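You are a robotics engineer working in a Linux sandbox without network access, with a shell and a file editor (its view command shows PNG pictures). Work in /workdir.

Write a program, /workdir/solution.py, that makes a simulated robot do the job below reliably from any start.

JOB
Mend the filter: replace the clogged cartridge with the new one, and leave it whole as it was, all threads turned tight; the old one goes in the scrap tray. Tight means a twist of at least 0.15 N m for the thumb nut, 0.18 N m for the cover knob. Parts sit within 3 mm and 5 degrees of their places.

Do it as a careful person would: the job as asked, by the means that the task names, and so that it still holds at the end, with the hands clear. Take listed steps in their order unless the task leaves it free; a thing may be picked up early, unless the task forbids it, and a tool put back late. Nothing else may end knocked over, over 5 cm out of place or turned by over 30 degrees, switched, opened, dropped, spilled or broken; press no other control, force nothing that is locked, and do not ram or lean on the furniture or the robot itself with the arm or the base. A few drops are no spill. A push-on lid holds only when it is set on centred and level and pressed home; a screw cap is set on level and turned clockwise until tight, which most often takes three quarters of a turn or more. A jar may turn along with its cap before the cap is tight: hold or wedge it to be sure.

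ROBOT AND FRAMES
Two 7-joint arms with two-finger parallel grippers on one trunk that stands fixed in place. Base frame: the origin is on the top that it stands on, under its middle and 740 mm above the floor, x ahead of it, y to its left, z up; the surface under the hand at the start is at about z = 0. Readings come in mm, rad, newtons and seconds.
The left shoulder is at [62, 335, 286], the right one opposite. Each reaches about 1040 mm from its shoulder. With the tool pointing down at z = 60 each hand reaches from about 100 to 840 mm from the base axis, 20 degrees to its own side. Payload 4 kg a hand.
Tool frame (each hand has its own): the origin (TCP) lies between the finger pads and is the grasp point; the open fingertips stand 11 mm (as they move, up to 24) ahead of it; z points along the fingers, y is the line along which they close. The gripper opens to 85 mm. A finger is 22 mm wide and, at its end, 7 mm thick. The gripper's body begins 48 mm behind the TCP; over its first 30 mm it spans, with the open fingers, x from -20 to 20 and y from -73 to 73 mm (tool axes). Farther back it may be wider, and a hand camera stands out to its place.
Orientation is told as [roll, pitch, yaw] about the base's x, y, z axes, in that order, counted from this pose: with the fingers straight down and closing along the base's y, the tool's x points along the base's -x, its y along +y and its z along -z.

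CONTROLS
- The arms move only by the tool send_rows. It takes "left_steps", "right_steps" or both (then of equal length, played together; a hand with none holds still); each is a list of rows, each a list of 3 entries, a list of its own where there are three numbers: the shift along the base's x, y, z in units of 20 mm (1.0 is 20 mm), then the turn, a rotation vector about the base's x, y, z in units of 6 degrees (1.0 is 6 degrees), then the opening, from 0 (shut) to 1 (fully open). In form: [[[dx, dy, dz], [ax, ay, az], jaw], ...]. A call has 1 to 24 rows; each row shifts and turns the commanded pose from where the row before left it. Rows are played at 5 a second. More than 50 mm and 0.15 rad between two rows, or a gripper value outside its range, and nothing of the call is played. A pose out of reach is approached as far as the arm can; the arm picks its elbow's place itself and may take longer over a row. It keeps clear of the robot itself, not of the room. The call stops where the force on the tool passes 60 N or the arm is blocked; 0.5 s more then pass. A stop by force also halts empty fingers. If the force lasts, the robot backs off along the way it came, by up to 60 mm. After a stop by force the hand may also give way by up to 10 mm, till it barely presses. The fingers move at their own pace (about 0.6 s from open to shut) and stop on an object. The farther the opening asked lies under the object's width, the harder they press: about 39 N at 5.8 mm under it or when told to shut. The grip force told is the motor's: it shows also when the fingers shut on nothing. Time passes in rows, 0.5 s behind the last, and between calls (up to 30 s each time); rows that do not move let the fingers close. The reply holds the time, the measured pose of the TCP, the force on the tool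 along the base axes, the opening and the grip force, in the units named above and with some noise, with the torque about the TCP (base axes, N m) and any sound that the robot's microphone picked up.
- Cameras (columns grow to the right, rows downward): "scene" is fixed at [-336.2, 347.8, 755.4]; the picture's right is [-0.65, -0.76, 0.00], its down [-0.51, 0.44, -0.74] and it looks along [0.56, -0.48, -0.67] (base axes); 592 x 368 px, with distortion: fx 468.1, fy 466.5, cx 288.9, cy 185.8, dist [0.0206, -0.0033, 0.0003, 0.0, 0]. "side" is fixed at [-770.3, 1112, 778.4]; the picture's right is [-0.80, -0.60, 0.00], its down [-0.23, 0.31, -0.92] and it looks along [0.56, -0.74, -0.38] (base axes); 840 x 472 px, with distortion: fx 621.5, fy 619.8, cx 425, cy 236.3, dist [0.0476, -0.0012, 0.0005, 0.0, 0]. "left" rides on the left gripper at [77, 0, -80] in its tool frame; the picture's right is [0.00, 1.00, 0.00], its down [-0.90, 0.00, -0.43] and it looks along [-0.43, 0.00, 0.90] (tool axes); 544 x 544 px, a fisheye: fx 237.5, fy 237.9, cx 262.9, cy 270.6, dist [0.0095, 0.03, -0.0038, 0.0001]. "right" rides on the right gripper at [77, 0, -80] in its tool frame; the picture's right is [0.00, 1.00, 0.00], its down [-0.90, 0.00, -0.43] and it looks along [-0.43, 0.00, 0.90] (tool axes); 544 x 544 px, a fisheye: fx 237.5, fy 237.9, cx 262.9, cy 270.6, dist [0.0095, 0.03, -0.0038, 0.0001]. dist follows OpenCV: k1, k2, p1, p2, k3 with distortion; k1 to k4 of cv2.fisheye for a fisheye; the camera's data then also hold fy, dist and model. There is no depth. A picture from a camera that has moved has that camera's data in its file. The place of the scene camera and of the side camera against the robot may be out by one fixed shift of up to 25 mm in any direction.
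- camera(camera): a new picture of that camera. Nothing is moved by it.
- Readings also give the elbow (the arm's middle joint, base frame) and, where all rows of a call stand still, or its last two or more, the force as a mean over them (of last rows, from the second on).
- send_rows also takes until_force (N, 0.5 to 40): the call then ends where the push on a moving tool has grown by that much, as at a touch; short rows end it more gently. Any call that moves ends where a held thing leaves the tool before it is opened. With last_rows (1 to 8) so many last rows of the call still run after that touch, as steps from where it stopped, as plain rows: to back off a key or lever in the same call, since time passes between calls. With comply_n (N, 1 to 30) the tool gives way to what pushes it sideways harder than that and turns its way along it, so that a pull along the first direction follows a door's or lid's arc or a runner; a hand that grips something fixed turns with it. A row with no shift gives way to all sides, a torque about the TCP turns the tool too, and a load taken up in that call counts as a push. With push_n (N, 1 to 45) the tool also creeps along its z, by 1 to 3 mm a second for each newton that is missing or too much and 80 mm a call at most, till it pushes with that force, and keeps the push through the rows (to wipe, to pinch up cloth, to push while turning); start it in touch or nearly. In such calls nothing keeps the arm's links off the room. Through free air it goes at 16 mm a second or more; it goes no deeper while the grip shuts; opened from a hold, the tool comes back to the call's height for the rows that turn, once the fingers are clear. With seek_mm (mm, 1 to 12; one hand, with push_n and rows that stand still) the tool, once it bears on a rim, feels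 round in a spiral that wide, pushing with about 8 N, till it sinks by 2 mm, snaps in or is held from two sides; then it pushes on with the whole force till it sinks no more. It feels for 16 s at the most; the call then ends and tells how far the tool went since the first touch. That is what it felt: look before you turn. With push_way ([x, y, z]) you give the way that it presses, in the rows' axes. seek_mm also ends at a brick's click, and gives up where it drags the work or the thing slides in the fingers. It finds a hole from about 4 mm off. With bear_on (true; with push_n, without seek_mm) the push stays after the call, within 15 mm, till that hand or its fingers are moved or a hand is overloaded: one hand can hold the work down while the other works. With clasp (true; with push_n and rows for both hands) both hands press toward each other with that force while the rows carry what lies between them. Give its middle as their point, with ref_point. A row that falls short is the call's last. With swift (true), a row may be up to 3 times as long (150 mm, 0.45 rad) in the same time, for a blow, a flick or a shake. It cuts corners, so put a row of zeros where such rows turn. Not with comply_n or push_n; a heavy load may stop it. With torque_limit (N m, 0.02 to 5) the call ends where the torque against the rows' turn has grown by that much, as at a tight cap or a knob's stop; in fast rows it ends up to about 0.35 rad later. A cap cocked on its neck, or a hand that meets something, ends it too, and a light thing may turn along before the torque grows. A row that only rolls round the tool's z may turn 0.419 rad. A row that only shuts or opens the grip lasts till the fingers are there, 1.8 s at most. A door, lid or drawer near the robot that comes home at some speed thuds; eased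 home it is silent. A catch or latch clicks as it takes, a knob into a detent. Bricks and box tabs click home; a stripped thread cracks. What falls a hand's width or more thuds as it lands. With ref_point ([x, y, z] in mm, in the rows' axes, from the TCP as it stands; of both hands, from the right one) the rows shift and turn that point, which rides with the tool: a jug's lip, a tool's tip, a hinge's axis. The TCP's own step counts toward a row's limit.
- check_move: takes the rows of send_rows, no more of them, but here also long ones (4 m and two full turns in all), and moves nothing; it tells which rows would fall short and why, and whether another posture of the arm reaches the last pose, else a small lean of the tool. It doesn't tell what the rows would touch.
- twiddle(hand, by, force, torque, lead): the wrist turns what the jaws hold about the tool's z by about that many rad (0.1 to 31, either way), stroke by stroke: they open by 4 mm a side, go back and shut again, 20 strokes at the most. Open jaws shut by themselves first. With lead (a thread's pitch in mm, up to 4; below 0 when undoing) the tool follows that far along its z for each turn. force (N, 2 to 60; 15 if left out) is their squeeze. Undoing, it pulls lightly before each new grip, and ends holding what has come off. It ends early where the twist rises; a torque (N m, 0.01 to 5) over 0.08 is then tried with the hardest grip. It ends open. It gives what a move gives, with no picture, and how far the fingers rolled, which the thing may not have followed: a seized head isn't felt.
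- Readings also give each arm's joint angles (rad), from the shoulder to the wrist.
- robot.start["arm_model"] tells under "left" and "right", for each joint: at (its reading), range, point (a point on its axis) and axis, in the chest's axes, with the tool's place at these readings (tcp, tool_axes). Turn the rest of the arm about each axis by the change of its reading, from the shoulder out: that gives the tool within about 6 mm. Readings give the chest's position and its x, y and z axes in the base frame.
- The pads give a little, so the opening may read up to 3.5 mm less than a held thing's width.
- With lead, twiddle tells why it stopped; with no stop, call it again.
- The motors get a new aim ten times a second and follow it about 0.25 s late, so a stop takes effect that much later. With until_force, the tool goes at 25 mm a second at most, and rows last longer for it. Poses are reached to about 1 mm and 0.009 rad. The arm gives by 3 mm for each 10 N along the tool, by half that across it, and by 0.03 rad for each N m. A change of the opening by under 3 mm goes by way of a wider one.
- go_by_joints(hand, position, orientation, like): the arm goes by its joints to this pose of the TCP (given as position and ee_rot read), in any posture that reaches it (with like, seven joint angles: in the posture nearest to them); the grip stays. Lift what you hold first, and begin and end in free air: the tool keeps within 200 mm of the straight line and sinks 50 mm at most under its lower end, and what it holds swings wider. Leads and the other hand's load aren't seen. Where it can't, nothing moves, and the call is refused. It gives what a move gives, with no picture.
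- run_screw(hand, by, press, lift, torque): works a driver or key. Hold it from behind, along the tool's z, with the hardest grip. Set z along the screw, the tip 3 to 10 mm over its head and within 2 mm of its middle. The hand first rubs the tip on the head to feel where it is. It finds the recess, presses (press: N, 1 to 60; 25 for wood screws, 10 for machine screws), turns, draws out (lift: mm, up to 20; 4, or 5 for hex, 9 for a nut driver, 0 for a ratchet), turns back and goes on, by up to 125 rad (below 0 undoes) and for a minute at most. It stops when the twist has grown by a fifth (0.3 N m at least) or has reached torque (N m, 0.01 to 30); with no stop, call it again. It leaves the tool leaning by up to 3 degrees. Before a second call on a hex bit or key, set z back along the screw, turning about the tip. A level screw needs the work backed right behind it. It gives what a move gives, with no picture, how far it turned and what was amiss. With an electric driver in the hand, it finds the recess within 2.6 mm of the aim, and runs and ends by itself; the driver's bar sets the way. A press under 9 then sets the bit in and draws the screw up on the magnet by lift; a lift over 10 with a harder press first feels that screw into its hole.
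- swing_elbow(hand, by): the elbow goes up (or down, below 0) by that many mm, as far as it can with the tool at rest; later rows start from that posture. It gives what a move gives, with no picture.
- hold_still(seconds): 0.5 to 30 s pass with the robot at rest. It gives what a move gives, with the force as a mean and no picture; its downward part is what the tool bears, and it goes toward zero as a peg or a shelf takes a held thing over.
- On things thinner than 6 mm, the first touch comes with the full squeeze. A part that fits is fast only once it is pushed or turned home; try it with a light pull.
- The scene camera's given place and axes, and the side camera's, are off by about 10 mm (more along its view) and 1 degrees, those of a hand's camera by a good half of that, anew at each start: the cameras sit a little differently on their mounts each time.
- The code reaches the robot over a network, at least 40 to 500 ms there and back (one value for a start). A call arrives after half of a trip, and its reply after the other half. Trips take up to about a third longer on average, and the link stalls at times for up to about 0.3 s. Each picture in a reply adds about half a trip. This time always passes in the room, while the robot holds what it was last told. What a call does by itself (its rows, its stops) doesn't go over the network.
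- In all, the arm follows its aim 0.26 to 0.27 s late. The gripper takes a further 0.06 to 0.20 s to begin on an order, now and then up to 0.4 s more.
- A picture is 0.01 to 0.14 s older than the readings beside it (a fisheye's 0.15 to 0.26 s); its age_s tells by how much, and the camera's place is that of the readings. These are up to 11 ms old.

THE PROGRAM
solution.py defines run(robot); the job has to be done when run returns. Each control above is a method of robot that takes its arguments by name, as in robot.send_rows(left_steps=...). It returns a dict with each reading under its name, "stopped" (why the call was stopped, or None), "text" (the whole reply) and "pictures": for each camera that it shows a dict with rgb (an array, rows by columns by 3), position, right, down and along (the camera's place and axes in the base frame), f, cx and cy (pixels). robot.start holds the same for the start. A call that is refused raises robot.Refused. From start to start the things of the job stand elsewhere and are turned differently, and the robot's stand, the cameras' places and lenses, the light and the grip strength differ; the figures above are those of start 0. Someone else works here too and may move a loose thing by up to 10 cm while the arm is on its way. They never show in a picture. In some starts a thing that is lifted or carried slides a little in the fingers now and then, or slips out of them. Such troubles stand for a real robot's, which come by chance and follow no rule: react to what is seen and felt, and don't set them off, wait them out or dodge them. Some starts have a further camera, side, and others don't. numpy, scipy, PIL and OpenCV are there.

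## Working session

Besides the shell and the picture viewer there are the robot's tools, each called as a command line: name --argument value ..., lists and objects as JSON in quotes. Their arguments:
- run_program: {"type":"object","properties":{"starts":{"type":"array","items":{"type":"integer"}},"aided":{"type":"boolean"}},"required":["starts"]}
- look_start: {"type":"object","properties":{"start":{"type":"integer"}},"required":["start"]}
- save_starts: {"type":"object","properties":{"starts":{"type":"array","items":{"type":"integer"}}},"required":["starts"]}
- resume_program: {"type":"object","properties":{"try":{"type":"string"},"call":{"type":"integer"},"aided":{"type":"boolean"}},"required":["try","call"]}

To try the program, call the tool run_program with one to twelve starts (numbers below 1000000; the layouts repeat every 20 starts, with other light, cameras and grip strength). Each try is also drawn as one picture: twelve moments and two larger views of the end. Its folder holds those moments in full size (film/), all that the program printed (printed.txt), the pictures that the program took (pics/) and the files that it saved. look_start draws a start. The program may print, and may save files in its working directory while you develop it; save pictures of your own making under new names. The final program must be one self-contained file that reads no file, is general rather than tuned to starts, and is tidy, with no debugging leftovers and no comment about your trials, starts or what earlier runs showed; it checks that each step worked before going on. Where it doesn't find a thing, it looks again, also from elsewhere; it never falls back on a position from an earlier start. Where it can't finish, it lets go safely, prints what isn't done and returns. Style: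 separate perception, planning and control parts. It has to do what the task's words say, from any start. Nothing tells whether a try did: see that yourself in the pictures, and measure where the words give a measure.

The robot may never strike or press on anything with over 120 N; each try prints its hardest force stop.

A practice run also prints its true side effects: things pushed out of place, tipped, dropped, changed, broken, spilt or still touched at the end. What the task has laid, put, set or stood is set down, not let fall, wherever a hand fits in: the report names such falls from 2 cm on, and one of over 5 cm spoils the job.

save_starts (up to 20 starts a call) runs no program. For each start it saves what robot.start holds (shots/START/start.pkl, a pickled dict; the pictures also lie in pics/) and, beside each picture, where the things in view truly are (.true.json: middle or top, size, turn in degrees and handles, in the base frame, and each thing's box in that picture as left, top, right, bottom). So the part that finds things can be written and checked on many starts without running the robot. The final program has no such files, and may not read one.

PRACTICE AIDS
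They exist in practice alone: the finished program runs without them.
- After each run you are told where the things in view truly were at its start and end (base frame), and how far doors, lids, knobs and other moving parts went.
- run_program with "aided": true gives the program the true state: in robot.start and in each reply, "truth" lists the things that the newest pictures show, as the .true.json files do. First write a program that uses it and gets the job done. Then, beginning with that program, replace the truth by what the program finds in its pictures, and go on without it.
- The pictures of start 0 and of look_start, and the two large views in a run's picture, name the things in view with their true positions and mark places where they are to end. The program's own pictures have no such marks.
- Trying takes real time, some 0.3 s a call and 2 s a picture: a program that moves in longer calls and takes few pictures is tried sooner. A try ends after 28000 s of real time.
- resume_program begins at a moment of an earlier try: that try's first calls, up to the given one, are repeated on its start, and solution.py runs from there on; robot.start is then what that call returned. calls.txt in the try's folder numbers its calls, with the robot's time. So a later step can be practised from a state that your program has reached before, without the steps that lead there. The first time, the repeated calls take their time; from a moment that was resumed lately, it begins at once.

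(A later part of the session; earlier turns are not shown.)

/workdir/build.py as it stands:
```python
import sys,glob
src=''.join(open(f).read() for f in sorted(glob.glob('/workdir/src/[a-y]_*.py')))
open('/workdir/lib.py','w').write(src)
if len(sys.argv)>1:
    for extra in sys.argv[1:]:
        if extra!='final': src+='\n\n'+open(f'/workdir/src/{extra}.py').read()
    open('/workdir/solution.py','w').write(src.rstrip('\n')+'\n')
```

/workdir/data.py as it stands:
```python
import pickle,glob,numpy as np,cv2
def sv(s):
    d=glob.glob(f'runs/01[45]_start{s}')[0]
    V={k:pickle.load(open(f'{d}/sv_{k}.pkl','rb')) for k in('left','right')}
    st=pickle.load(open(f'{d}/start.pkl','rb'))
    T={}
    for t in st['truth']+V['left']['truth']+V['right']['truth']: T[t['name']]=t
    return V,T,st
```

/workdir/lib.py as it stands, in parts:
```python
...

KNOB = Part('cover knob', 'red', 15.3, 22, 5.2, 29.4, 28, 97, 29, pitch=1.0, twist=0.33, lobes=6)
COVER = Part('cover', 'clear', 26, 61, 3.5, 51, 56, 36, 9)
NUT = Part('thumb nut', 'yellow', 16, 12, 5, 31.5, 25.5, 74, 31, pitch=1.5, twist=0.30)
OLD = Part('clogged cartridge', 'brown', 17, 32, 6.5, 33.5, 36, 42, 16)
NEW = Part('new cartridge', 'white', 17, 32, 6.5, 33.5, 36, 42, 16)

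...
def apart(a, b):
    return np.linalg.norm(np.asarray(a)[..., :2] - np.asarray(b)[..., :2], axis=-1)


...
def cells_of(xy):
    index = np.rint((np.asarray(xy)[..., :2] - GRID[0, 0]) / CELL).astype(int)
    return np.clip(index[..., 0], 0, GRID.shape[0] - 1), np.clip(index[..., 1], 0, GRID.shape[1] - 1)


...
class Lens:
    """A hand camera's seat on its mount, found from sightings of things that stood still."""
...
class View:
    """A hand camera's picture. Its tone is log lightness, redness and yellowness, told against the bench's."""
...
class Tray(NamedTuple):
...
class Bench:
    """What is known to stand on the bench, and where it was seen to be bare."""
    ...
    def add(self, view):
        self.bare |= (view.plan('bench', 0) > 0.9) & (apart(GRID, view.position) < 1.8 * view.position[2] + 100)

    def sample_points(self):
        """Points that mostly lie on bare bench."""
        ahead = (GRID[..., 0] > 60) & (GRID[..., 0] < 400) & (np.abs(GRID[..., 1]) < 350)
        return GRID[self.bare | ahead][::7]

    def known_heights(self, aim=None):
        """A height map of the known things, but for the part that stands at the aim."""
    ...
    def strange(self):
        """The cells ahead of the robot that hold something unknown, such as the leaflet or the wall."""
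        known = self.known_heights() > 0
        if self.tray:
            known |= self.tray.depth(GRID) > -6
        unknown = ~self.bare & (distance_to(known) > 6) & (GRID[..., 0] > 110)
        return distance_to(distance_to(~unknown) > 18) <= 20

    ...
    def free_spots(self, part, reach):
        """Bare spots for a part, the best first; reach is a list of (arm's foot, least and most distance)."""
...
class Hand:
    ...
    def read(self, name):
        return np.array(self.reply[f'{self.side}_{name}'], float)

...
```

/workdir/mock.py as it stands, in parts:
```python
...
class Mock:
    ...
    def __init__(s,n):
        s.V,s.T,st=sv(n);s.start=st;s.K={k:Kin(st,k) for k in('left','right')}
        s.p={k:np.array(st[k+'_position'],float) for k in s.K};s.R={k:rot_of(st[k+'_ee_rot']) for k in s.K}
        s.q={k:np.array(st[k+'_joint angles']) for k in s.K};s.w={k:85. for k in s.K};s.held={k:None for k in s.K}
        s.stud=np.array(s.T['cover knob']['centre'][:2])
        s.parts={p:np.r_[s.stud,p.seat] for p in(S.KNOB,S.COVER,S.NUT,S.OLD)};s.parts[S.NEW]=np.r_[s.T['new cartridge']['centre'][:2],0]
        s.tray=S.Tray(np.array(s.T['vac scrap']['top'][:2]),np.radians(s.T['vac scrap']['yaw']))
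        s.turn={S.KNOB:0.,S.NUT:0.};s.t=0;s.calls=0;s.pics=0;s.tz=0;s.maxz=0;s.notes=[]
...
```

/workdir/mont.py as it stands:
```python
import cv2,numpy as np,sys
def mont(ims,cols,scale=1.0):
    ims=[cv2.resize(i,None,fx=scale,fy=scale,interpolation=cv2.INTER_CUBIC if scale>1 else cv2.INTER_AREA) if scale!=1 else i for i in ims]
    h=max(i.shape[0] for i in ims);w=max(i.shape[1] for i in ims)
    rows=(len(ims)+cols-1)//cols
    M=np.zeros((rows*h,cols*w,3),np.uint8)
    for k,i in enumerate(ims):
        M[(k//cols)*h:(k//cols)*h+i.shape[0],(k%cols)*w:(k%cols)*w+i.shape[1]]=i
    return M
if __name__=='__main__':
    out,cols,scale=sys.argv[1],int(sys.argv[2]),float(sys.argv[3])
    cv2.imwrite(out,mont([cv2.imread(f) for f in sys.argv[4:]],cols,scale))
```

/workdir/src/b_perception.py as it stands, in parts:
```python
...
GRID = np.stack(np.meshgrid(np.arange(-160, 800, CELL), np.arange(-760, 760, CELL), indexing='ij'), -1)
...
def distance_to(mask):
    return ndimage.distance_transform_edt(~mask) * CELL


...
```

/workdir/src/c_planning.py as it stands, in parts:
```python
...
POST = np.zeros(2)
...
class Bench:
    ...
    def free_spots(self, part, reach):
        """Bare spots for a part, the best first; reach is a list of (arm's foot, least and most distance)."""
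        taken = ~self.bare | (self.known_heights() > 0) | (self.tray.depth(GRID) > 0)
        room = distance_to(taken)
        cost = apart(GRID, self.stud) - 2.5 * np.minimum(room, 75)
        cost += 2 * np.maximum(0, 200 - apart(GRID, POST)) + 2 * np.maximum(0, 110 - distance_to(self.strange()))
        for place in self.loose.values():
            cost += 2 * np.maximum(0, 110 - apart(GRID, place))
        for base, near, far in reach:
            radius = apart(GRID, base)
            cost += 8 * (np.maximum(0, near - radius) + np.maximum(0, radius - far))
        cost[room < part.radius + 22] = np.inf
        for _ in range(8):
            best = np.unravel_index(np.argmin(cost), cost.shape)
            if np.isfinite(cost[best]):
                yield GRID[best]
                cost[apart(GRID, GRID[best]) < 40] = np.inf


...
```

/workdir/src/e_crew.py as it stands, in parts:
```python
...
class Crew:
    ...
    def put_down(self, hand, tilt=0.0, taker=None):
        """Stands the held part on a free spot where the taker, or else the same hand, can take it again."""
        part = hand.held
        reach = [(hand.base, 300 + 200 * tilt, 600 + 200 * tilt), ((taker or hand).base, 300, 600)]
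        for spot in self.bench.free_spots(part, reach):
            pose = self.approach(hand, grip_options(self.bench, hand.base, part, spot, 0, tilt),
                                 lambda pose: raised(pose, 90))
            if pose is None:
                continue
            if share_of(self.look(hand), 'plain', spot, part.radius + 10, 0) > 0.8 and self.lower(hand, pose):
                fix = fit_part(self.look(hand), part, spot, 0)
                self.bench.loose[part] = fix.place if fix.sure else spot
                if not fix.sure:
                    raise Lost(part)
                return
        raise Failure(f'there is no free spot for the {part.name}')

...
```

```bash
cd /workdir && cat > t7.py <<'E'
from data import *
from lib import *
from mont import mont
import sys
ims=[]
bases=[np.array([60,330.]),np.array([60,-330.])]
for s in [int(x) for x in sys.argv[1:]]:
    V,T,_=sv(s);B=Bench(bases)
    for P in V.values():B.add(View(P,Lens(),B.sample_points()))
    B.stud=np.array(T['cover knob']['centre'][:2]);B.tray=Tray(np.array(T['vac scrap']['top'][:2]),np.radians(T['vac scrap']['yaw']));B.loose[NEW]=np.array(T['new cartridge']['centre'][:2])
    w,h=sorted(bases,key=lambda b:abs(apart(b,B.stud)-480))
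    spots=[]
    for p in(KNOB,COVER,NUT,OLD):
        B.loose[p]=next(B.free_spots(p,[(w,300,600)]+([(h,300,600)] if p is OLD else [])));spots.append(B.loose[p])
    im=np.dstack([B.bare*110,B.bare*110+np.minimum(B.known_heights(),140),B.bare*110+B.strange()*120]).astype(np.uint8)
    im=cv2.resize(im,None,fx=1.5,fy=1.5,interpolation=0)
    px=lambda xy:tuple(int(v*1.5) for v in cells_of(xy)[::-1])
    for r in(300,600):cv2.circle(im,px(w),int(r/4*1.5),(255,0,0),1)
    for k,p in enumerate(spots):cv2.circle(im,px(p),4+2*k,(0,255,255),1)
    im=im[::-1,::-1][40:,60:-60].copy();cv2.putText(im,str(s),(4,16),0,0.55,(0,255,255),1);ims.append(im)
cv2.imwrite('v/a.png',mont(ims,4))
E
python3 t7.py 21 23 24 26 27 29 32 33 35 36 37 39
```

```text
(no output)
```

View /workdir/v/a.png

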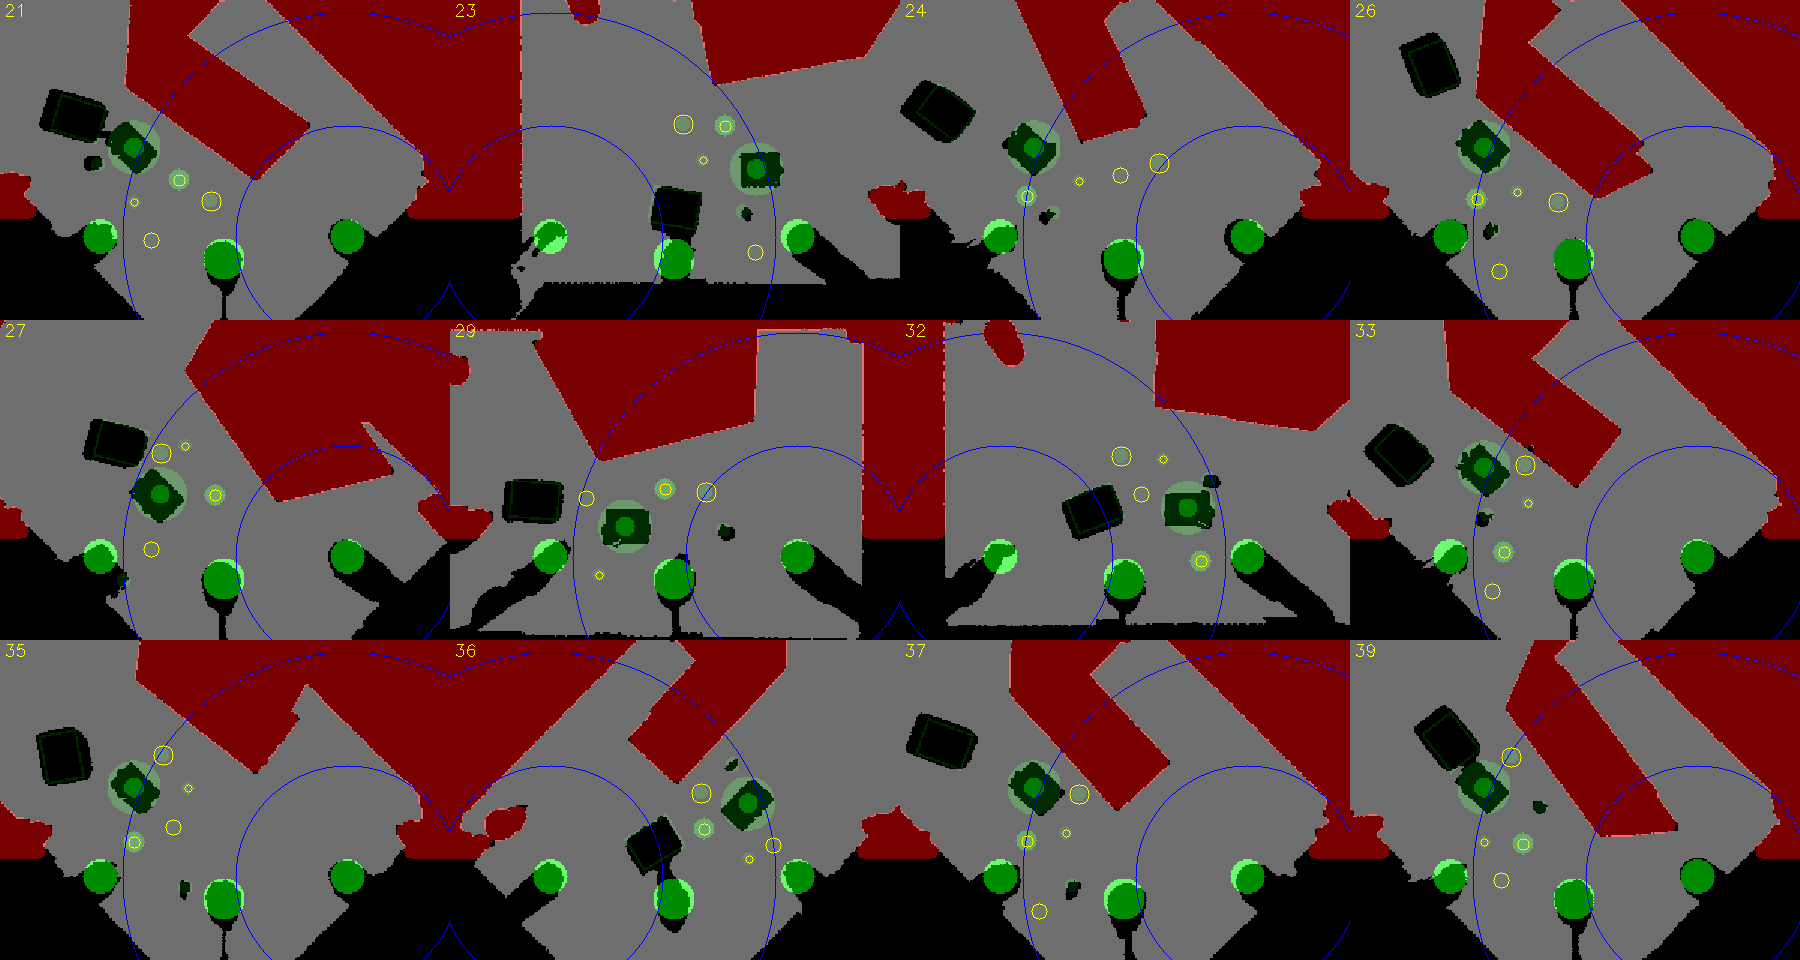

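```bash
cd /workdir && python3 - <<'E'
p='src/c_planning.py';s=open(p).read()
old=s[s.index("        cost = apart(GRID, self.stud) - 2.5"):s.index("        for base, near, far in reach:")]
new='''        cost = 0.6 * apart(GRID, self.stud) - 2 * np.minimum(room, 60)
        cost += 2 * np.maximum(0, 115 - distance_to(self.strange()))
        keep_off = [(POST, 160), *((base, 190) for base in self.bases), *((place, 85) for place in self.loose.values())]
        for place, distance in keep_off:
            cost += 2.5 * np.maximum(0, distance - apart(GRID, place))
'''
s=s.replace(old,new)
open(p,'w').write(s)
p='src/e_crew.py';s=open(p).read()
s=s.replace("[(hand.base, 300 + 200 * tilt, 600 + 200 * tilt), ((taker or hand).base, 300, 600)]","[(hand.base, 280 + 200 * tilt, 600 + 200 * tilt), ((taker or hand).base, 280, 600)]")
open(p,'w').write(s)
E
sed -i 's/300,600/280,600/g; s/for r in(280,600)/for r in(280,600)/' t7.py; python3 build.py dev; python3 t7.py 21 23 24 26 27 29 32 33 35 36 37 39
```

```text
(no output)
```

View /workdir/v/a.png

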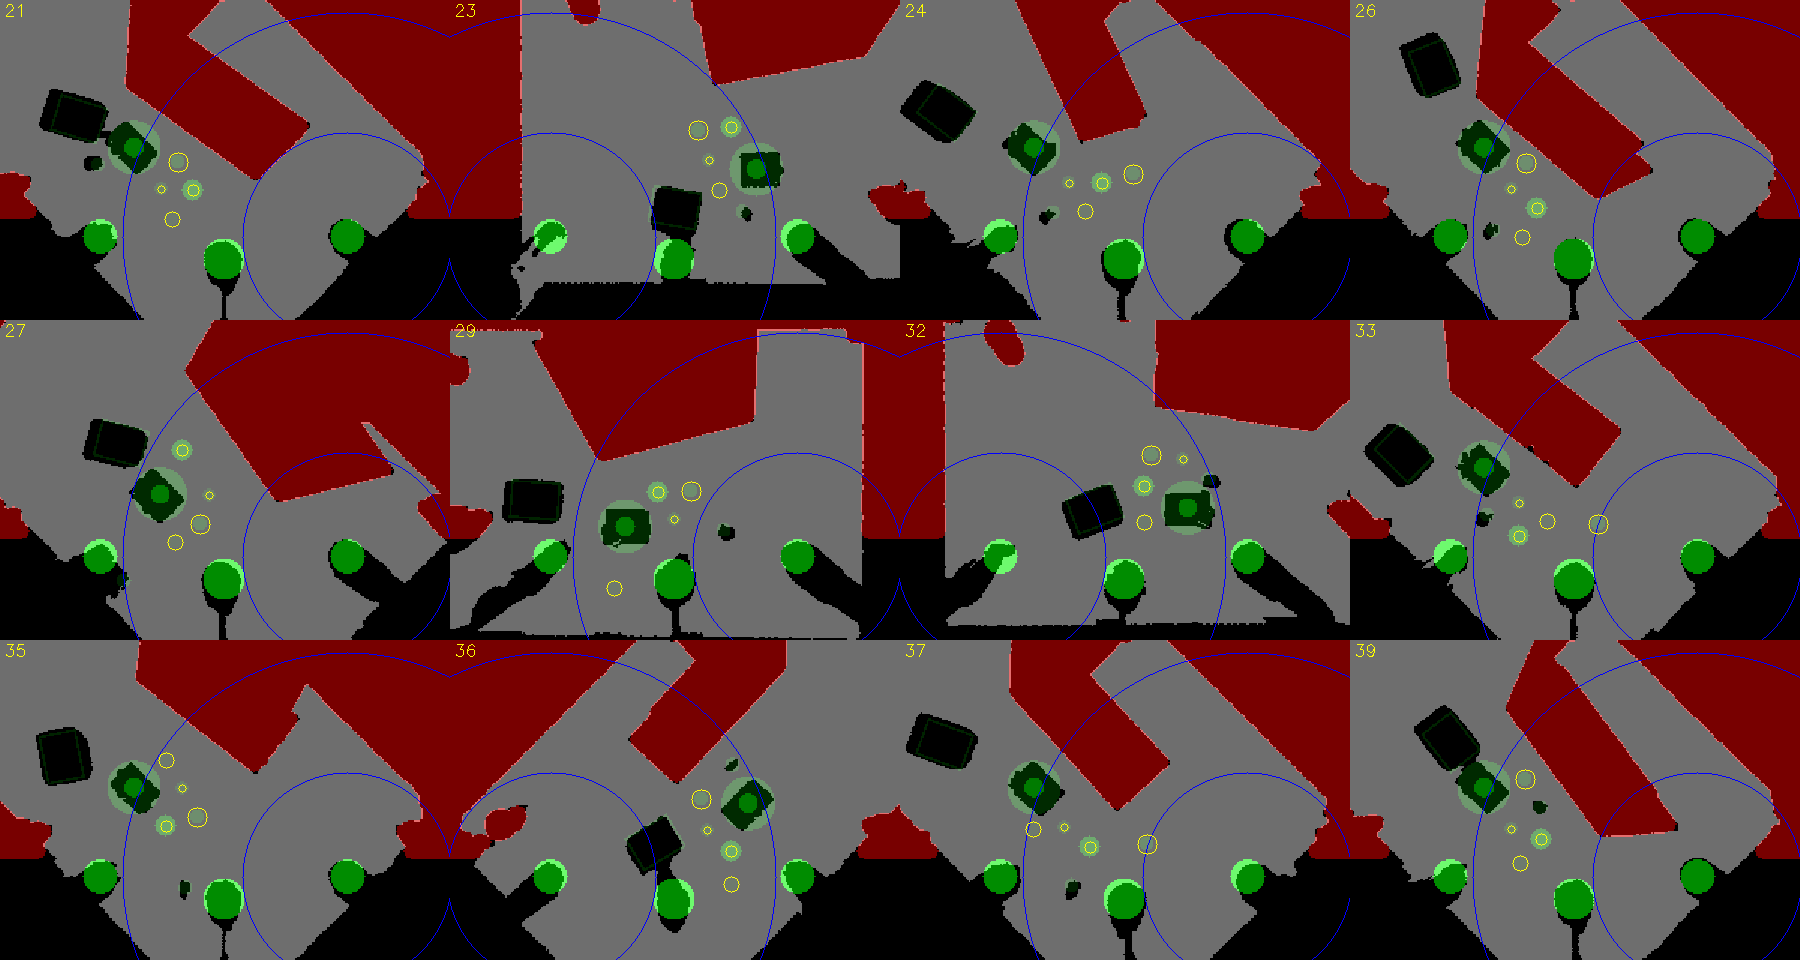

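run_program --starts '[40,41]' --aided true

```text
start 40: the program ran to its end; ended at 1017 s after 611 calls; force stops 0; side effects: none; picture: runs/016_start40/film.png
truly, at the start (base frame, mm): new cartridge middle [152.0, -200.0, 16.0], turned -1.0 degrees; filter cover middle [190.0, -70.0, 67.0], turned -90.0 degrees; thumb nut middle [190.0, -70.0, 80.0], turned -90.0 degrees; cover knob middle [190.0, -70.0, 108.0], turned -90.0 degrees; clogged cartridge middle [190.0, -70.0, 58.0], turned -90.0 degrees; vac scrap top [134.0, 162.0, 4.0], turned -69.0 degrees; filter leaflet middle [554.0, -140.0, 133.0], turned -83.0 degrees; thread sealant tin middle [605.0, 390.0, 38.0], turned -76.0 degrees
truly, at the end (base frame, mm): new cartridge middle [190.0, -71.0, 58.0], turned 4.0 degrees; filter cover middle [190.0, -69.0, 67.0], turned -90.0 degrees; thumb nut middle [190.0, -70.0, 80.0], turned 138.0 degrees; cover knob middle [190.0, -70.0, 108.0], turned 100.0 degrees; clogged cartridge middle [135.0, 161.0, 20.0], turned -78.0 degrees; vac scrap top [134.0, 162.0, 4.0], turned -69.0 degrees; scrap tray middle [134.0, 162.0, 18.0], turned -69.0 degrees
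returned at t=1017 calls=611 pics=49 cpu=40

start 41: the program ran to its end; ended at 320 s after 172 calls; force stops 0; side effects: none; picture: runs/016_start41/film.png
truly, at the start (base frame, mm): new cartridge middle [252.0, 336.0, 16.0], turned -116.0 degrees; filter cover middle [297.0, 240.0, 67.0], turned -135.0 degrees; thumb nut middle [297.0, 240.0, 80.0], turned -135.0 degrees; cover knob middle [297.0, 240.0, 108.0], turned -135.0 degrees; clogged cartridge middle [297.0, 240.0, 58.0], turned -135.0 degrees; vac scrap top [373.0, 387.0, 4.0], turned -107.0 degrees; filter leaflet middle [407.0, 31.0, 133.0], turned -126.0 degrees; scrap tray middle [373.0, 387.0, 18.0], turned -107.0 degrees
truly, at the end (base frame, mm): new cartridge middle [252.0, 336.0, 16.0], turned -116.0 degrees; filter cover middle [287.0, 116.0, 31.0], turned -140.0 degrees; thumb nut middle [297.0, 240.0, 80.0], turned -135.0 degrees; cover knob middle [209.0, 149.0, 11.0], turned -75.0 degrees; clogged cartridge middle [297.0, 240.0, 58.0], turned -135.0 degrees; vac scrap top [373.0, 387.0, 4.0], turned -107.0 degrees; filter leaflet middle [407.0, 31.0, 133.0], turned -126.0 degrees; scrap tray middle [373.0, 387.0, 18.0], turned -107.0 degrees
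EXC t=317 call 170 Lost('the cover is not where it should be')
```

View /workdir/runs/016_start40/film.png

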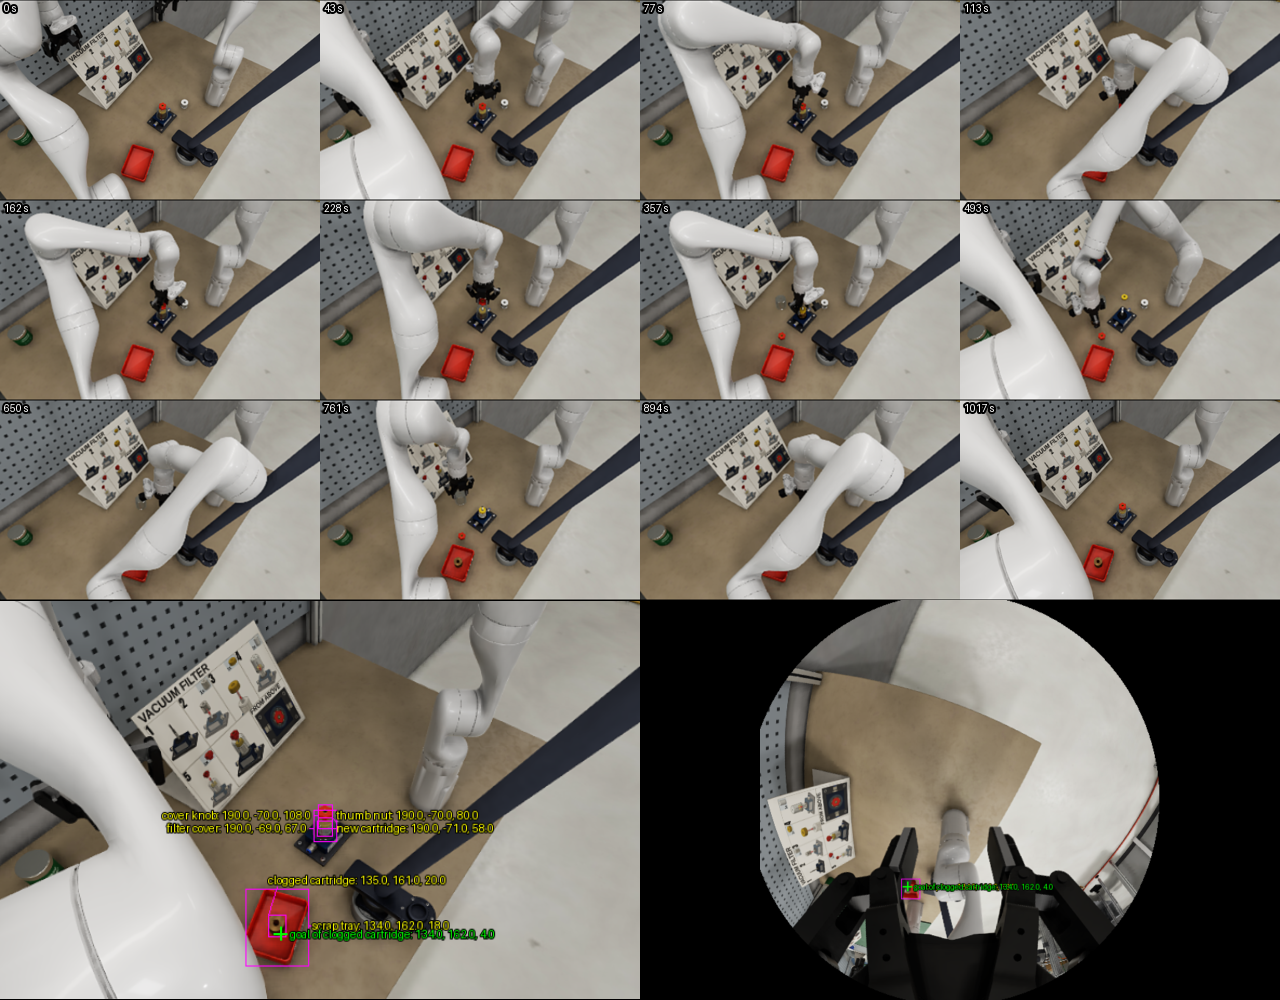

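```bash
cd /workdir; ls runs/016_start40 | head -70 | tr '\n' ' '; grep -E '^#|fit|PIC|STOP|NO|REFU' runs/016_start40/log.txt | cut -c1-210 | head -110
```

```text
calls.txt film film.png log.txt p006.pkl p008.pkl p014.pkl p017.pkl p020.pkl p023.pkl p026.pkl p029.pkl p032.pkl p038.pkl p041.pkl p044.pkl p047.pkl p050.pkl p053.pkl p056.pkl p059.pkl p135.pkl p140.pkl p144.pkl p155.pkl p160.pkl p165.pkl p241.pkl p246.pkl p250.pkl p260.pkl p265.pkl p272.pkl p275.pkl p283.pkl p286.pkl p291.pkl p299.pkl p302.pkl p311.pkl p320.pkl p323.pkl p326.pkl p336.pkl p433.pkl p436.pkl p439.pkl p449.pkl p458.pkl p461.pkl p464.pkl p474.pkl p608.pkl pics printed.txt solution.py # survey 
  6 PIC left W152,-200,16 C190,-70,67 N190,-70,80/y-90 K190,-70,108/y-90 O190,-70,58 T134,162,4/y-69
  8 PIC right W152,-200,16 C190,-70,67 N190,-70,80/y-90 K190,-70,108/y-90 O190,-70,58 T134,162,4/y-69
#  stud [192. -60.] worker left [array([0., 0., 0., 0., 0., 0.]), array([0., 0., 0., 0., 0., 0.])] Tray(centre=array([136.6 , 173.73]), heading=np.float64(1.9295670025221203)) dict_values([array([ 156., -188.])
# study_knob right 
  14 PIC right W152,-200,16 C190,-70,67 N190,-70,80/y-90 K190,-70,108/y-90 O190,-70,58 T134,162,4/y-69
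   fit cover knob foot 97.0 at 188.8,-68.9 guess-off -3.2,-8.9 ph 1 e 0.81 c 1.00  err -1.2,1.1 truefoot 97
  17 PIC right W152,-200,16 C190,-70,67 N190,-70,80/y-90 K190,-70,108/y-90 O190,-70,58 T134,162,4/y-69
   fit cover knob foot 97.0 at 189.7,-71.1 guess-off 0.8,-2.2 ph 1 e 0.77 c 1.00  err -0.3,-1.1 truefoot 97
  20 PIC right W152,-200,16 C190,-70,67 N190,-70,80/y-90 K190,-70,108/y-90 O190,-70,58 T134,162,4/y-69
   fit cover knob foot 97.0 at 190.8,-71.5 guess-off 1.5,-1.5 ph 0 e 0.71 c 1.00  err 0.8,-1.5 truefoot 97
  23 PIC right W152,-200,16 C190,-70,67 N190,-70,80/y-90 K190,-70,108/y-90 O190,-70,58 T134,162,4/y-69
   fit cover knob foot 97.0 at 188.0,-71.0 guess-off -1.8,-0.5 ph 0 e 0.75 c 1.00  err -2.0,-1.0 truefoot 97
  26 PIC right W152,-200,16 C190,-70,67 N190,-70,80/y-90 K190,-70,108/y-90 O190,-70,58 T134,162,4/y-69
   fit cover knob foot 97.0 at 188.5,-67.7 guess-off -0.8,2.9 ph 1 e 0.67 c 1.00  err -1.5,2.3 truefoot 97
  29 PIC right W152,-200,16 C190,-70,67 N190,-70,80/y-90 K190,-70,108/y-90 O190,-70,58 T134,162,4/y-69
   fit cover knob foot 97.0 at 190.0,-68.5 guess-off 0.8,1.5 ph 1 e 0.76 c 1.00  err -0.0,1.5 truefoot 97
  32 PIC right W152,-200,16 C190,-70,67 N190,-70,80/y-90 K190,-70,108/y-90 O190,-70,58 T134,162,4/y-69
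   fit cover knob foot 97.0 at 188.3,-69.9 guess-off -1.0,-0.2 ph 1 e 0.77 c 1.00  err -1.7,0.1 truefoot 97
   fit cover knob foot 97.0 at 189.7,-69.6 guess-off 0.0,0.1 ph 1 e 0.81 c 1.00  err -0.3,0.4 truefoot 97
   fit cover knob foot 97.0 at 189.7,-69.7 guess-off 0.0,-0.0 ph 0 e 0.80 c 1.00  err -0.3,0.3 truefoot 97
   fit cover knob foot 97.0 at 189.6,-69.7 guess-off -0.1,-0.0 ph 0 e 0.76 c 1.00  err -0.4,0.3 truefoot 97
   fit cover knob foot 97.0 at 189.8,-69.8 guess-off 0.1,-0.1 ph 1 e 0.78 c 1.00  err -0.2,0.2 truefoot 97
   fit cover knob foot 97.0 at 189.6,-69.6 guess-off -0.0,0.1 ph 1 e 0.75 c 1.00  err -0.4,0.4 truefoot 97
   fit cover knob foot 97.0 at 189.5,-69.7 guess-off -0.1,-0.0 ph 1 e 0.82 c 1.00  err -0.5,0.3 truefoot 97
   fit cover knob foot 97.0 at 189.6,-69.6 guess-off -0.0,0.1 ph 0 e 0.80 c 1.00  err -0.4,0.4 truefoot 97
# study_knob -> 0.09476812771002362
#  stud [189.65 -69.66] worker left [array([0., 0., 0., 0., 0., 0.]), array([ 0.96, -1.62,  7.64, -0.48,  0.07,  0.07])] Tray(centre=array([136.6 , 173.73]), heading=np.float64(1.9295670025221203)) dict_values(
# study_knob left 
  38 PIC left W152,-200,16 C190,-70,67 N190,-70,80/y-90 K190,-70,108/y-90 O190,-70,58 T134,162,4/y-69
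   fit cover knob foot 97.0 at 194.0,-61.8 guess-off 4.3,7.9 ph 0 e 0.81 c 1.00  err 4.0,8.2 truefoot 97
  41 PIC left W152,-200,16 C190,-70,67 N190,-70,80/y-90 K190,-70,108/y-90 O190,-70,58 T134,162,4/y-69
   fit cover knob foot 97.0 at 182.3,-65.6 guess-off -11.7,-3.8 ph 1 e 0.80 c 1.00  err -7.7,4.4 truefoot 97
  44 PIC left W152,-200,16 C190,-70,67 N190,-70,80/y-90 K190,-70,108/y-90 O190,-70,58 T134,162,4/y-69
   fit cover knob foot 97.0 at 183.0,-65.7 guess-off -5.2,-2.0 ph 2 e 0.77 c 1.00  err -7.0,4.3 truefoot 97
  47 PIC left W152,-200,16 C190,-70,67 N190,-70,80/y-90 K190,-70,108/y-90 O190,-70,58 T134,162,4/y-69
   fit cover knob foot 97.0 at 193.4,-63.3 guess-off 7.0,1.1 ph 60 e 0.77 c 1.00  err 3.4,6.7 truefoot 97
  50 PIC left W152,-200,16 C190,-70,67 N190,-70,80/y-90 K190,-70,108/y-90 O190,-70,58 T134,162,4/y-69
   fit cover knob foot 97.0 at 195.7,-73.9 guess-off 7.5,-9.8 ph 0 e 0.70 c 1.00  err 5.7,-3.9 truefoot 97
  53 PIC left W152,-200,16 C190,-70,67 N190,-70,80/y-90 K190,-70,108/y-90 O190,-70,58 T134,162,4/y-69
   fit cover knob foot 97.0 at 196.5,-74.2 guess-off 6.9,-8.2 ph 59 e 0.79 c 1.00  err 6.5,-4.2 truefoot 97
  56 PIC left W152,-200,16 C190,-70,67 N190,-70,80/y-90 K190,-70,108/y-90 O190,-70,58 T134,162,4/y-69
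   fit cover knob foot 97.0 at 193.8,-62.8 guess-off 3.0,4.6 ph 59 e 0.77 c 1.00  err 3.8,7.2 truefoot 97
   fit cover knob foot 97.0 at 189.4,-69.6 guess-off -0.0,0.1 ph 0 e 0.81 c 1.00  err -0.6,0.4 truefoot 97
   fit cover knob foot 97.0 at 189.5,-69.7 guess-off 0.1,-0.0 ph 1 e 0.80 c 1.00  err -0.5,0.3 truefoot 97
   fit cover knob foot 97.0 at 189.5,-69.7 guess-off 0.0,-0.0 ph 1 e 0.78 c 1.00  err -0.5,0.3 truefoot 97
   fit cover knob foot 97.0 at 189.4,-69.7 guess-off -0.1,-0.0 ph 60 e 0.77 c 1.00  err -0.6,0.3 truefoot 97
   fit cover knob foot 97.0 at 189.5,-69.7 guess-off 0.0,-0.0 ph 0 e 0.71 c 1.00  err -0.5,0.3 truefoot 97
   fit cover knob foot 97.0 at 189.4,-69.7 guess-off -0.1,-0.0 ph 59 e 0.78 c 1.00  err -0.6,0.3 truefoot 97
   fit cover knob foot 97.0 at 189.5,-69.6 guess-off 0.1,0.1 ph 59 e 0.77 c 1.00  err -0.5,0.4 truefoot 97
# study_knob -> 0.07257879891116875
#  stud [189.46 -69.69] worker left [array([ 4.38, -3.54, -5.41,  0.48,  0.65,  0.14]), array([ 0.96, -1.62,  7.64, -0.48,  0.07,  0.07])] Tray(centre=array([136.6 , 173.73]), heading=np.float64(1.9295670025221
# take_off cover knob 
  59 PIC left W152,-200,16 C190,-70,67 N190,-70,80/y-90 K190,-70,108/y-90 O190,-70,58 T134,162,4/y-69
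   fit cover knob foot 97.0 at 189.7,-69.7 guess-off 0.2,-0.1 ph 59 e 0.74 c 1.00  err -0.3,0.3 truefoot 97
# plan_strokes cover knob -0.02227344775448031 
# plan_strokes -> (np.float64(-3.1638661013442735), np.float64(1.024924103442117))
  67 t100 L feel<is_held_back 6 until_force=6 p 189.7,-70.2,125.4 r 0.001,-0.003,-2.107 F -1.2,2.4,1.0 Tz 0.0 w 29.5 q 2.0,0.8,1.2,1.9,-0.8,1.1,-1.5 STOP row 4 (left hand): the force on the tool changed by as m
  74 t114 L feel<is_held_back 6 until_force=6 p 190.1,-69.4,126.9 r 0.000,0.005,-2.110 F 0.5,1.9,0.6 Tz 0.01 w 29.6 q 2.0,0.7,1.2,1.9,-0.8,1.1,-1.5 STOP row 4 (left hand): the force on the tool changed by as mu
  81 t128 L feel<is_held_back 6 until_force=6 p 190.4,-69.2,127.6 r 0.000,0.002,-2.103 F 3.1,2.2,0.5 Tz 0.04 w 29.5 q 2.0,0.7,1.1,1.9,-0.8,1.0,-1.6 STOP row 4 (left hand): the force on the tool changed by as mu
  88 t142 L feel<is_held_back 6 until_force=6 p 190.2,-69.6,127.7 r 0.002,0.000,-2.112 F 1.1,0.0,0.1 Tz 0.02 w 29.5 q 2.0,0.7,1.1,1.9,-0.7,1.0,-1.6 STOP row 4 (left hand): the force on the tool changed by as mu
  94 t155 L feel<is_held_back 6 until_force=6 p 190.8,-68.9,128.5 r 0.003,0.000,-2.107 F 0.7,4.2,0.6 Tz 0.01 w 29.6 q 2.0,0.8,1.2,1.9,-0.8,1.1,-1.5 STOP row 3 (left hand): the force on the tool changed by as mu
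  101 t168 L feel<is_held_back 6 until_force=6 p 190.1,-69.5,129.0 r 0.003,-0.002,-2.109 F 0.8,-0.9,-0.5 Tz 0.05 w 29.5 q 2.0,0.8,1.2,1.9,-0.8,1.1,-1.5 STOP row 3 (left hand): the force on the tool changed by a
  108 t182 L feel<is_held_back 6 until_force=6 p 190.3,-69.7,130.7 r 0.004,0.009,-2.115 F 1.4,-3.2,0.7 Tz -0.02 w 29.4 q 2.0,0.7,1.1,1.9,-0.7,1.1,-1.6 STOP row 3 (left hand): the force on the tool changed by as
  115 t196 L feel<is_held_back 6 until_force=6 p 190.3,-69.5,130.7 r 0.000,-0.002,-2.107 F 2.7,4.7,0.0 Tz 0.03 w 29.4 q 2.0,0.7,1.2,1.9,-0.8,1.1,-1.5 STOP row 4 (left hand): the force on the tool changed by as 
  121 t210 L feel<is_held_back 6 until_force=6 p 190.5,-69.2,131.4 r 0.001,0.002,-2.110 F 1.5,2.8,-0.1 Tz 0.0 w 29.6 q 2.0,0.7,1.2,1.9,-0.8,1.1,-1.5 STOP row 3 (left hand): the force on the tool changed by as m
# put_down left 
  135 PIC left W152,-200,16 C190,-70,67 N190,-70,80/y-90 K202,62,100/y29 O190,-70,58 T134,162,4/y-69
  137 t240 L feel<lower 11 until_force=4.0 p 203.1,59.9,28.1 r 0.002,-0.004,2.061 F 0.3,-0.5,0.2 Tz 0.0 w 29.9 q 0.9,0.6,-0.2,2.3,0.4,0.3,-0.4 STOP row 10 (left hand): the force on the tool changed by as much a
  140 PIC left W152,-200,16 C190,-70,67 N190,-70,80/y-90 K202,61,11/y28 O190,-70,58 T134,162,4/y-69
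   fit cover knob foot 0.0 at 201.7,61.4 guess-off -2.3,1.4 ph 59 e 0.81 c 1.00  err -0.3,0.4 truefoot 0
# take_off cover 
  144 PIC left W152,-200,16 C190,-70,67 N190,-70,80/y-90 K202,61,11/y28 O190,-70,58 T134,162,4/y-69
   fit cover foot 36.0 at 191.3,-71.7 guess-off 1.8,-2.0 ph 0 e 0.70 c 0.58  err 1.3,-1.7 truefoot 36
# put_down left 
  155 PIC left W152,-200,16 C322,-69,123 N190,-70,80/y-90 K202,61,11/y28 O190,-70,58 T134,162,4/y-69
  157 t273 L feel<lower 11 until_force=4.0 p 319.9,-68.8,55.7 r -0.002,-0.002,2.648 F -0.4,-1.0,-0.2 Tz 0.01 w 52.1 q 0.9,0.7,-0.2,1.7,0.2,0.7,-0.7 STOP row 11 (left hand): the force on the tool changed by as m
  160 PIC left W152,-200,16 C321,-69,31 N190,-70,80/y-90 K202,61,11/y28 O190,-70,58 T134,162,4/y-69
   fit cover foot 0.0 at 321.6,-70.1 guess-off 1.6,-2.1 ph 0 e 0.48 c 1.00  err 0.6,-1.1 truefoot 0
# take_off thumb nut 
  165 PIC left W152,-200,16 C321,-69,31 N190,-70,80/y-90 K202,61,11/y28 O190,-70,58 T134,162,4/y-69
   fit thumb nut foot 74.0 at 189.6,-70.3 guess-off 0.1,-0.6 ph 0 e 0.72 c 0.90  err -0.4,-0.3 truefoot 74
# plan_strokes thumb nut 2.6486604136118958e-16 
# plan_strokes -> (np.float64(-3.351967253288401), np.float64(0.8368229514979895))
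  173 t296 L feel<is_held_back 6 until_force=6 p 189.9,-70.2,101.2 r 0.003,-0.002,-2.307 F 1.5,-0.4,-0.3 Tz 0.02 w 31.2 q 1.9,0.7,1.0,1.9,-0.8,1.0,-1.3 STOP row 3 (left hand): the force on the tool changed by a
  180 t310 L feel<is_held_back 6 until_force=6 p 190.1,-69.9,101.8 r -0.003,-0.002,-2.302 F -0.8,0.1,0.7 Tz 0.0 w 31.1 q 1.9,0.7,1.0,1.9,-0.8,0.9,-1.4 STOP row 3 (left hand): the force on the tool changed by as
  187 t325 L feel<is_held_back 6 until_force=6 p 189.8,-70.0,103.5 r 0.005,0.003,-2.294 F -2.3,3.0,-1.3 Tz 0.01 w 30.8 q 1.9,0.7,1.0,1.9,-0.8,1.0,-1.4 STOP row 4 (left hand): the force on the tool changed by as
  193 t338 L feel<is_held_back 6 until_force=6 p 190.4,-69.7,103.8 r 0.004,0.005,-2.298 F 1.9,3.6,-0.5 Tz -0.01 w 30.8 q 1.9,0.7,1.0,1.9,-0.8,1.0,-1.4 STOP row 4 (left hand): the force on the tool changed by as
  200 t352 L feel<is_held_back 6 until_force=6 p 190.3,-69.7,105.2 r 0.004,-0.002,-2.299 F 0.4,1.1,-0.8 Tz 0.0 w 31.0 q 1.9,0.7,1.0,1.9,-0.7,0.9,-1.4 STOP row 4 (left hand): the force on the tool changed by as 
  207 t366 L feel<is_held_back 6 until_force=6 p 190.1,-69.8,105.3 r 0.005,0.000,-2.300 F 0.7,0.6,0.0 Tz 0.02 w 30.9 q 1.9,0.7,1.1,1.9,-0.8,1.0,-1.3 STOP row 4 (left hand): the force on the tool changed by as m
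  213 t379 L feel<is_held_back 6 until_force=6 p 190.4,-69.4,107.2 r 0.003,0.002,-2.302 F 0.7,-0.3,-0.7 Tz -0.01 w 30.7 q 1.9,0.7,1.0,1.9,-0.8,1.0,-1.4 STOP row 3 (left hand): the force on the tool changed by a
  220 t393 L feel<is_held_back 6 until_force=6 p 191.0,-69.1,107.1 r 0.009,0.002,-2.292 F 1.4,3.7,-0.5 Tz 0.03 w 31.0 q 1.9,0.7,1.0,1.9,-0.8,1.0,-1.4 STOP row 5 (left hand): the force on the tool changed by as 
  227 t407 L feel<is_held_back 6 until_force=6 p 190.3,-69.4,108.6 r 0.007,0.002,-2.293 F 2.1,1.6,-0.5 Tz 0.03 w 30.9 q 2.0,0.8,1.1,1.9,-0.8,1.0,-1.3 STOP row 4 (left hand): the force on the tool changed by as 
# put_down left 
  241 PIC left W152,-200,16 C321,-69,31 N260,-179,98/y38 K202,61,11/y28 O190,-70,58 T134,162,4/y-69
  243 t439 L feel<lower 11 until_force=4.0 p 259.9,-179.9,26.3 r 0.003,0.000,1.939 F -1.0,0.0,0.0 Tz 0.03 w 31.4 q 1.0,0.9,-0.3,1.5,0.3,0.8,-0.2 STOP row 11 (left hand): the force on the tool changed by as much
  246 PIC left W152,-200,16 C321,-69,31 N258,-179,6/y38 K202,61,11/y28 O190,-70,58 T134,162,4/y-69
   fit thumb nut foot 0.0 at 257.4,-178.8 guess-off -2.6,1.2 ph 60 e 0.80 c 1.00  err -0.6,0.2 truefoot 0
# take_off clogged cartridge 
  250 PIC left W152,-200,16 C321,-69,31 N258,-179,6/y38 K202,61,11/y28 O190,-70,58 T134,162,4/y-69
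   fit clogged cartridge foot 42.0 at 189.5,-70.4 guess-off 0.0,-0.7 ph 0 e 0.74 c 0.88  err -0.5,-0.4 truefoot 42
# scrap clogged cartridge 
# put_in_tray left 
# put_in_tray -> False
# put_down left {'taker': 'right'}
  260 PIC left W152,-200,16 C321,-69,31 N258,-179,6/y38 K202,61,11/y28 O279,24,107 T134,162,4/y-69
  262 t470 L feel<lower 11 until_force=4.0 p 279.5,23.9,36.6 r -0.002,0.002,2.700 F 0.7,-0.9,0.4 Tz -0.03 w 33.0 q 0.9,0.6,-0.1,2.1,0.2,0.5,-0.7 STOP row 10 (left hand): the force on the tool changed by as much
  265 PIC left W152,-200,16 C321,-69,31 N258,-179,6/y38 K202,61,11/y28 O279,24,16 T134,162,4/y-69
   fit clogged cartridge foot 0.0 at 279.4,23.6 guess-off -0.6,-0.4 ph 0 e 0.81 c 1.00  err 0.4,-0.4 truefoot 0
# pick right clogged cartridge 0.0 
```

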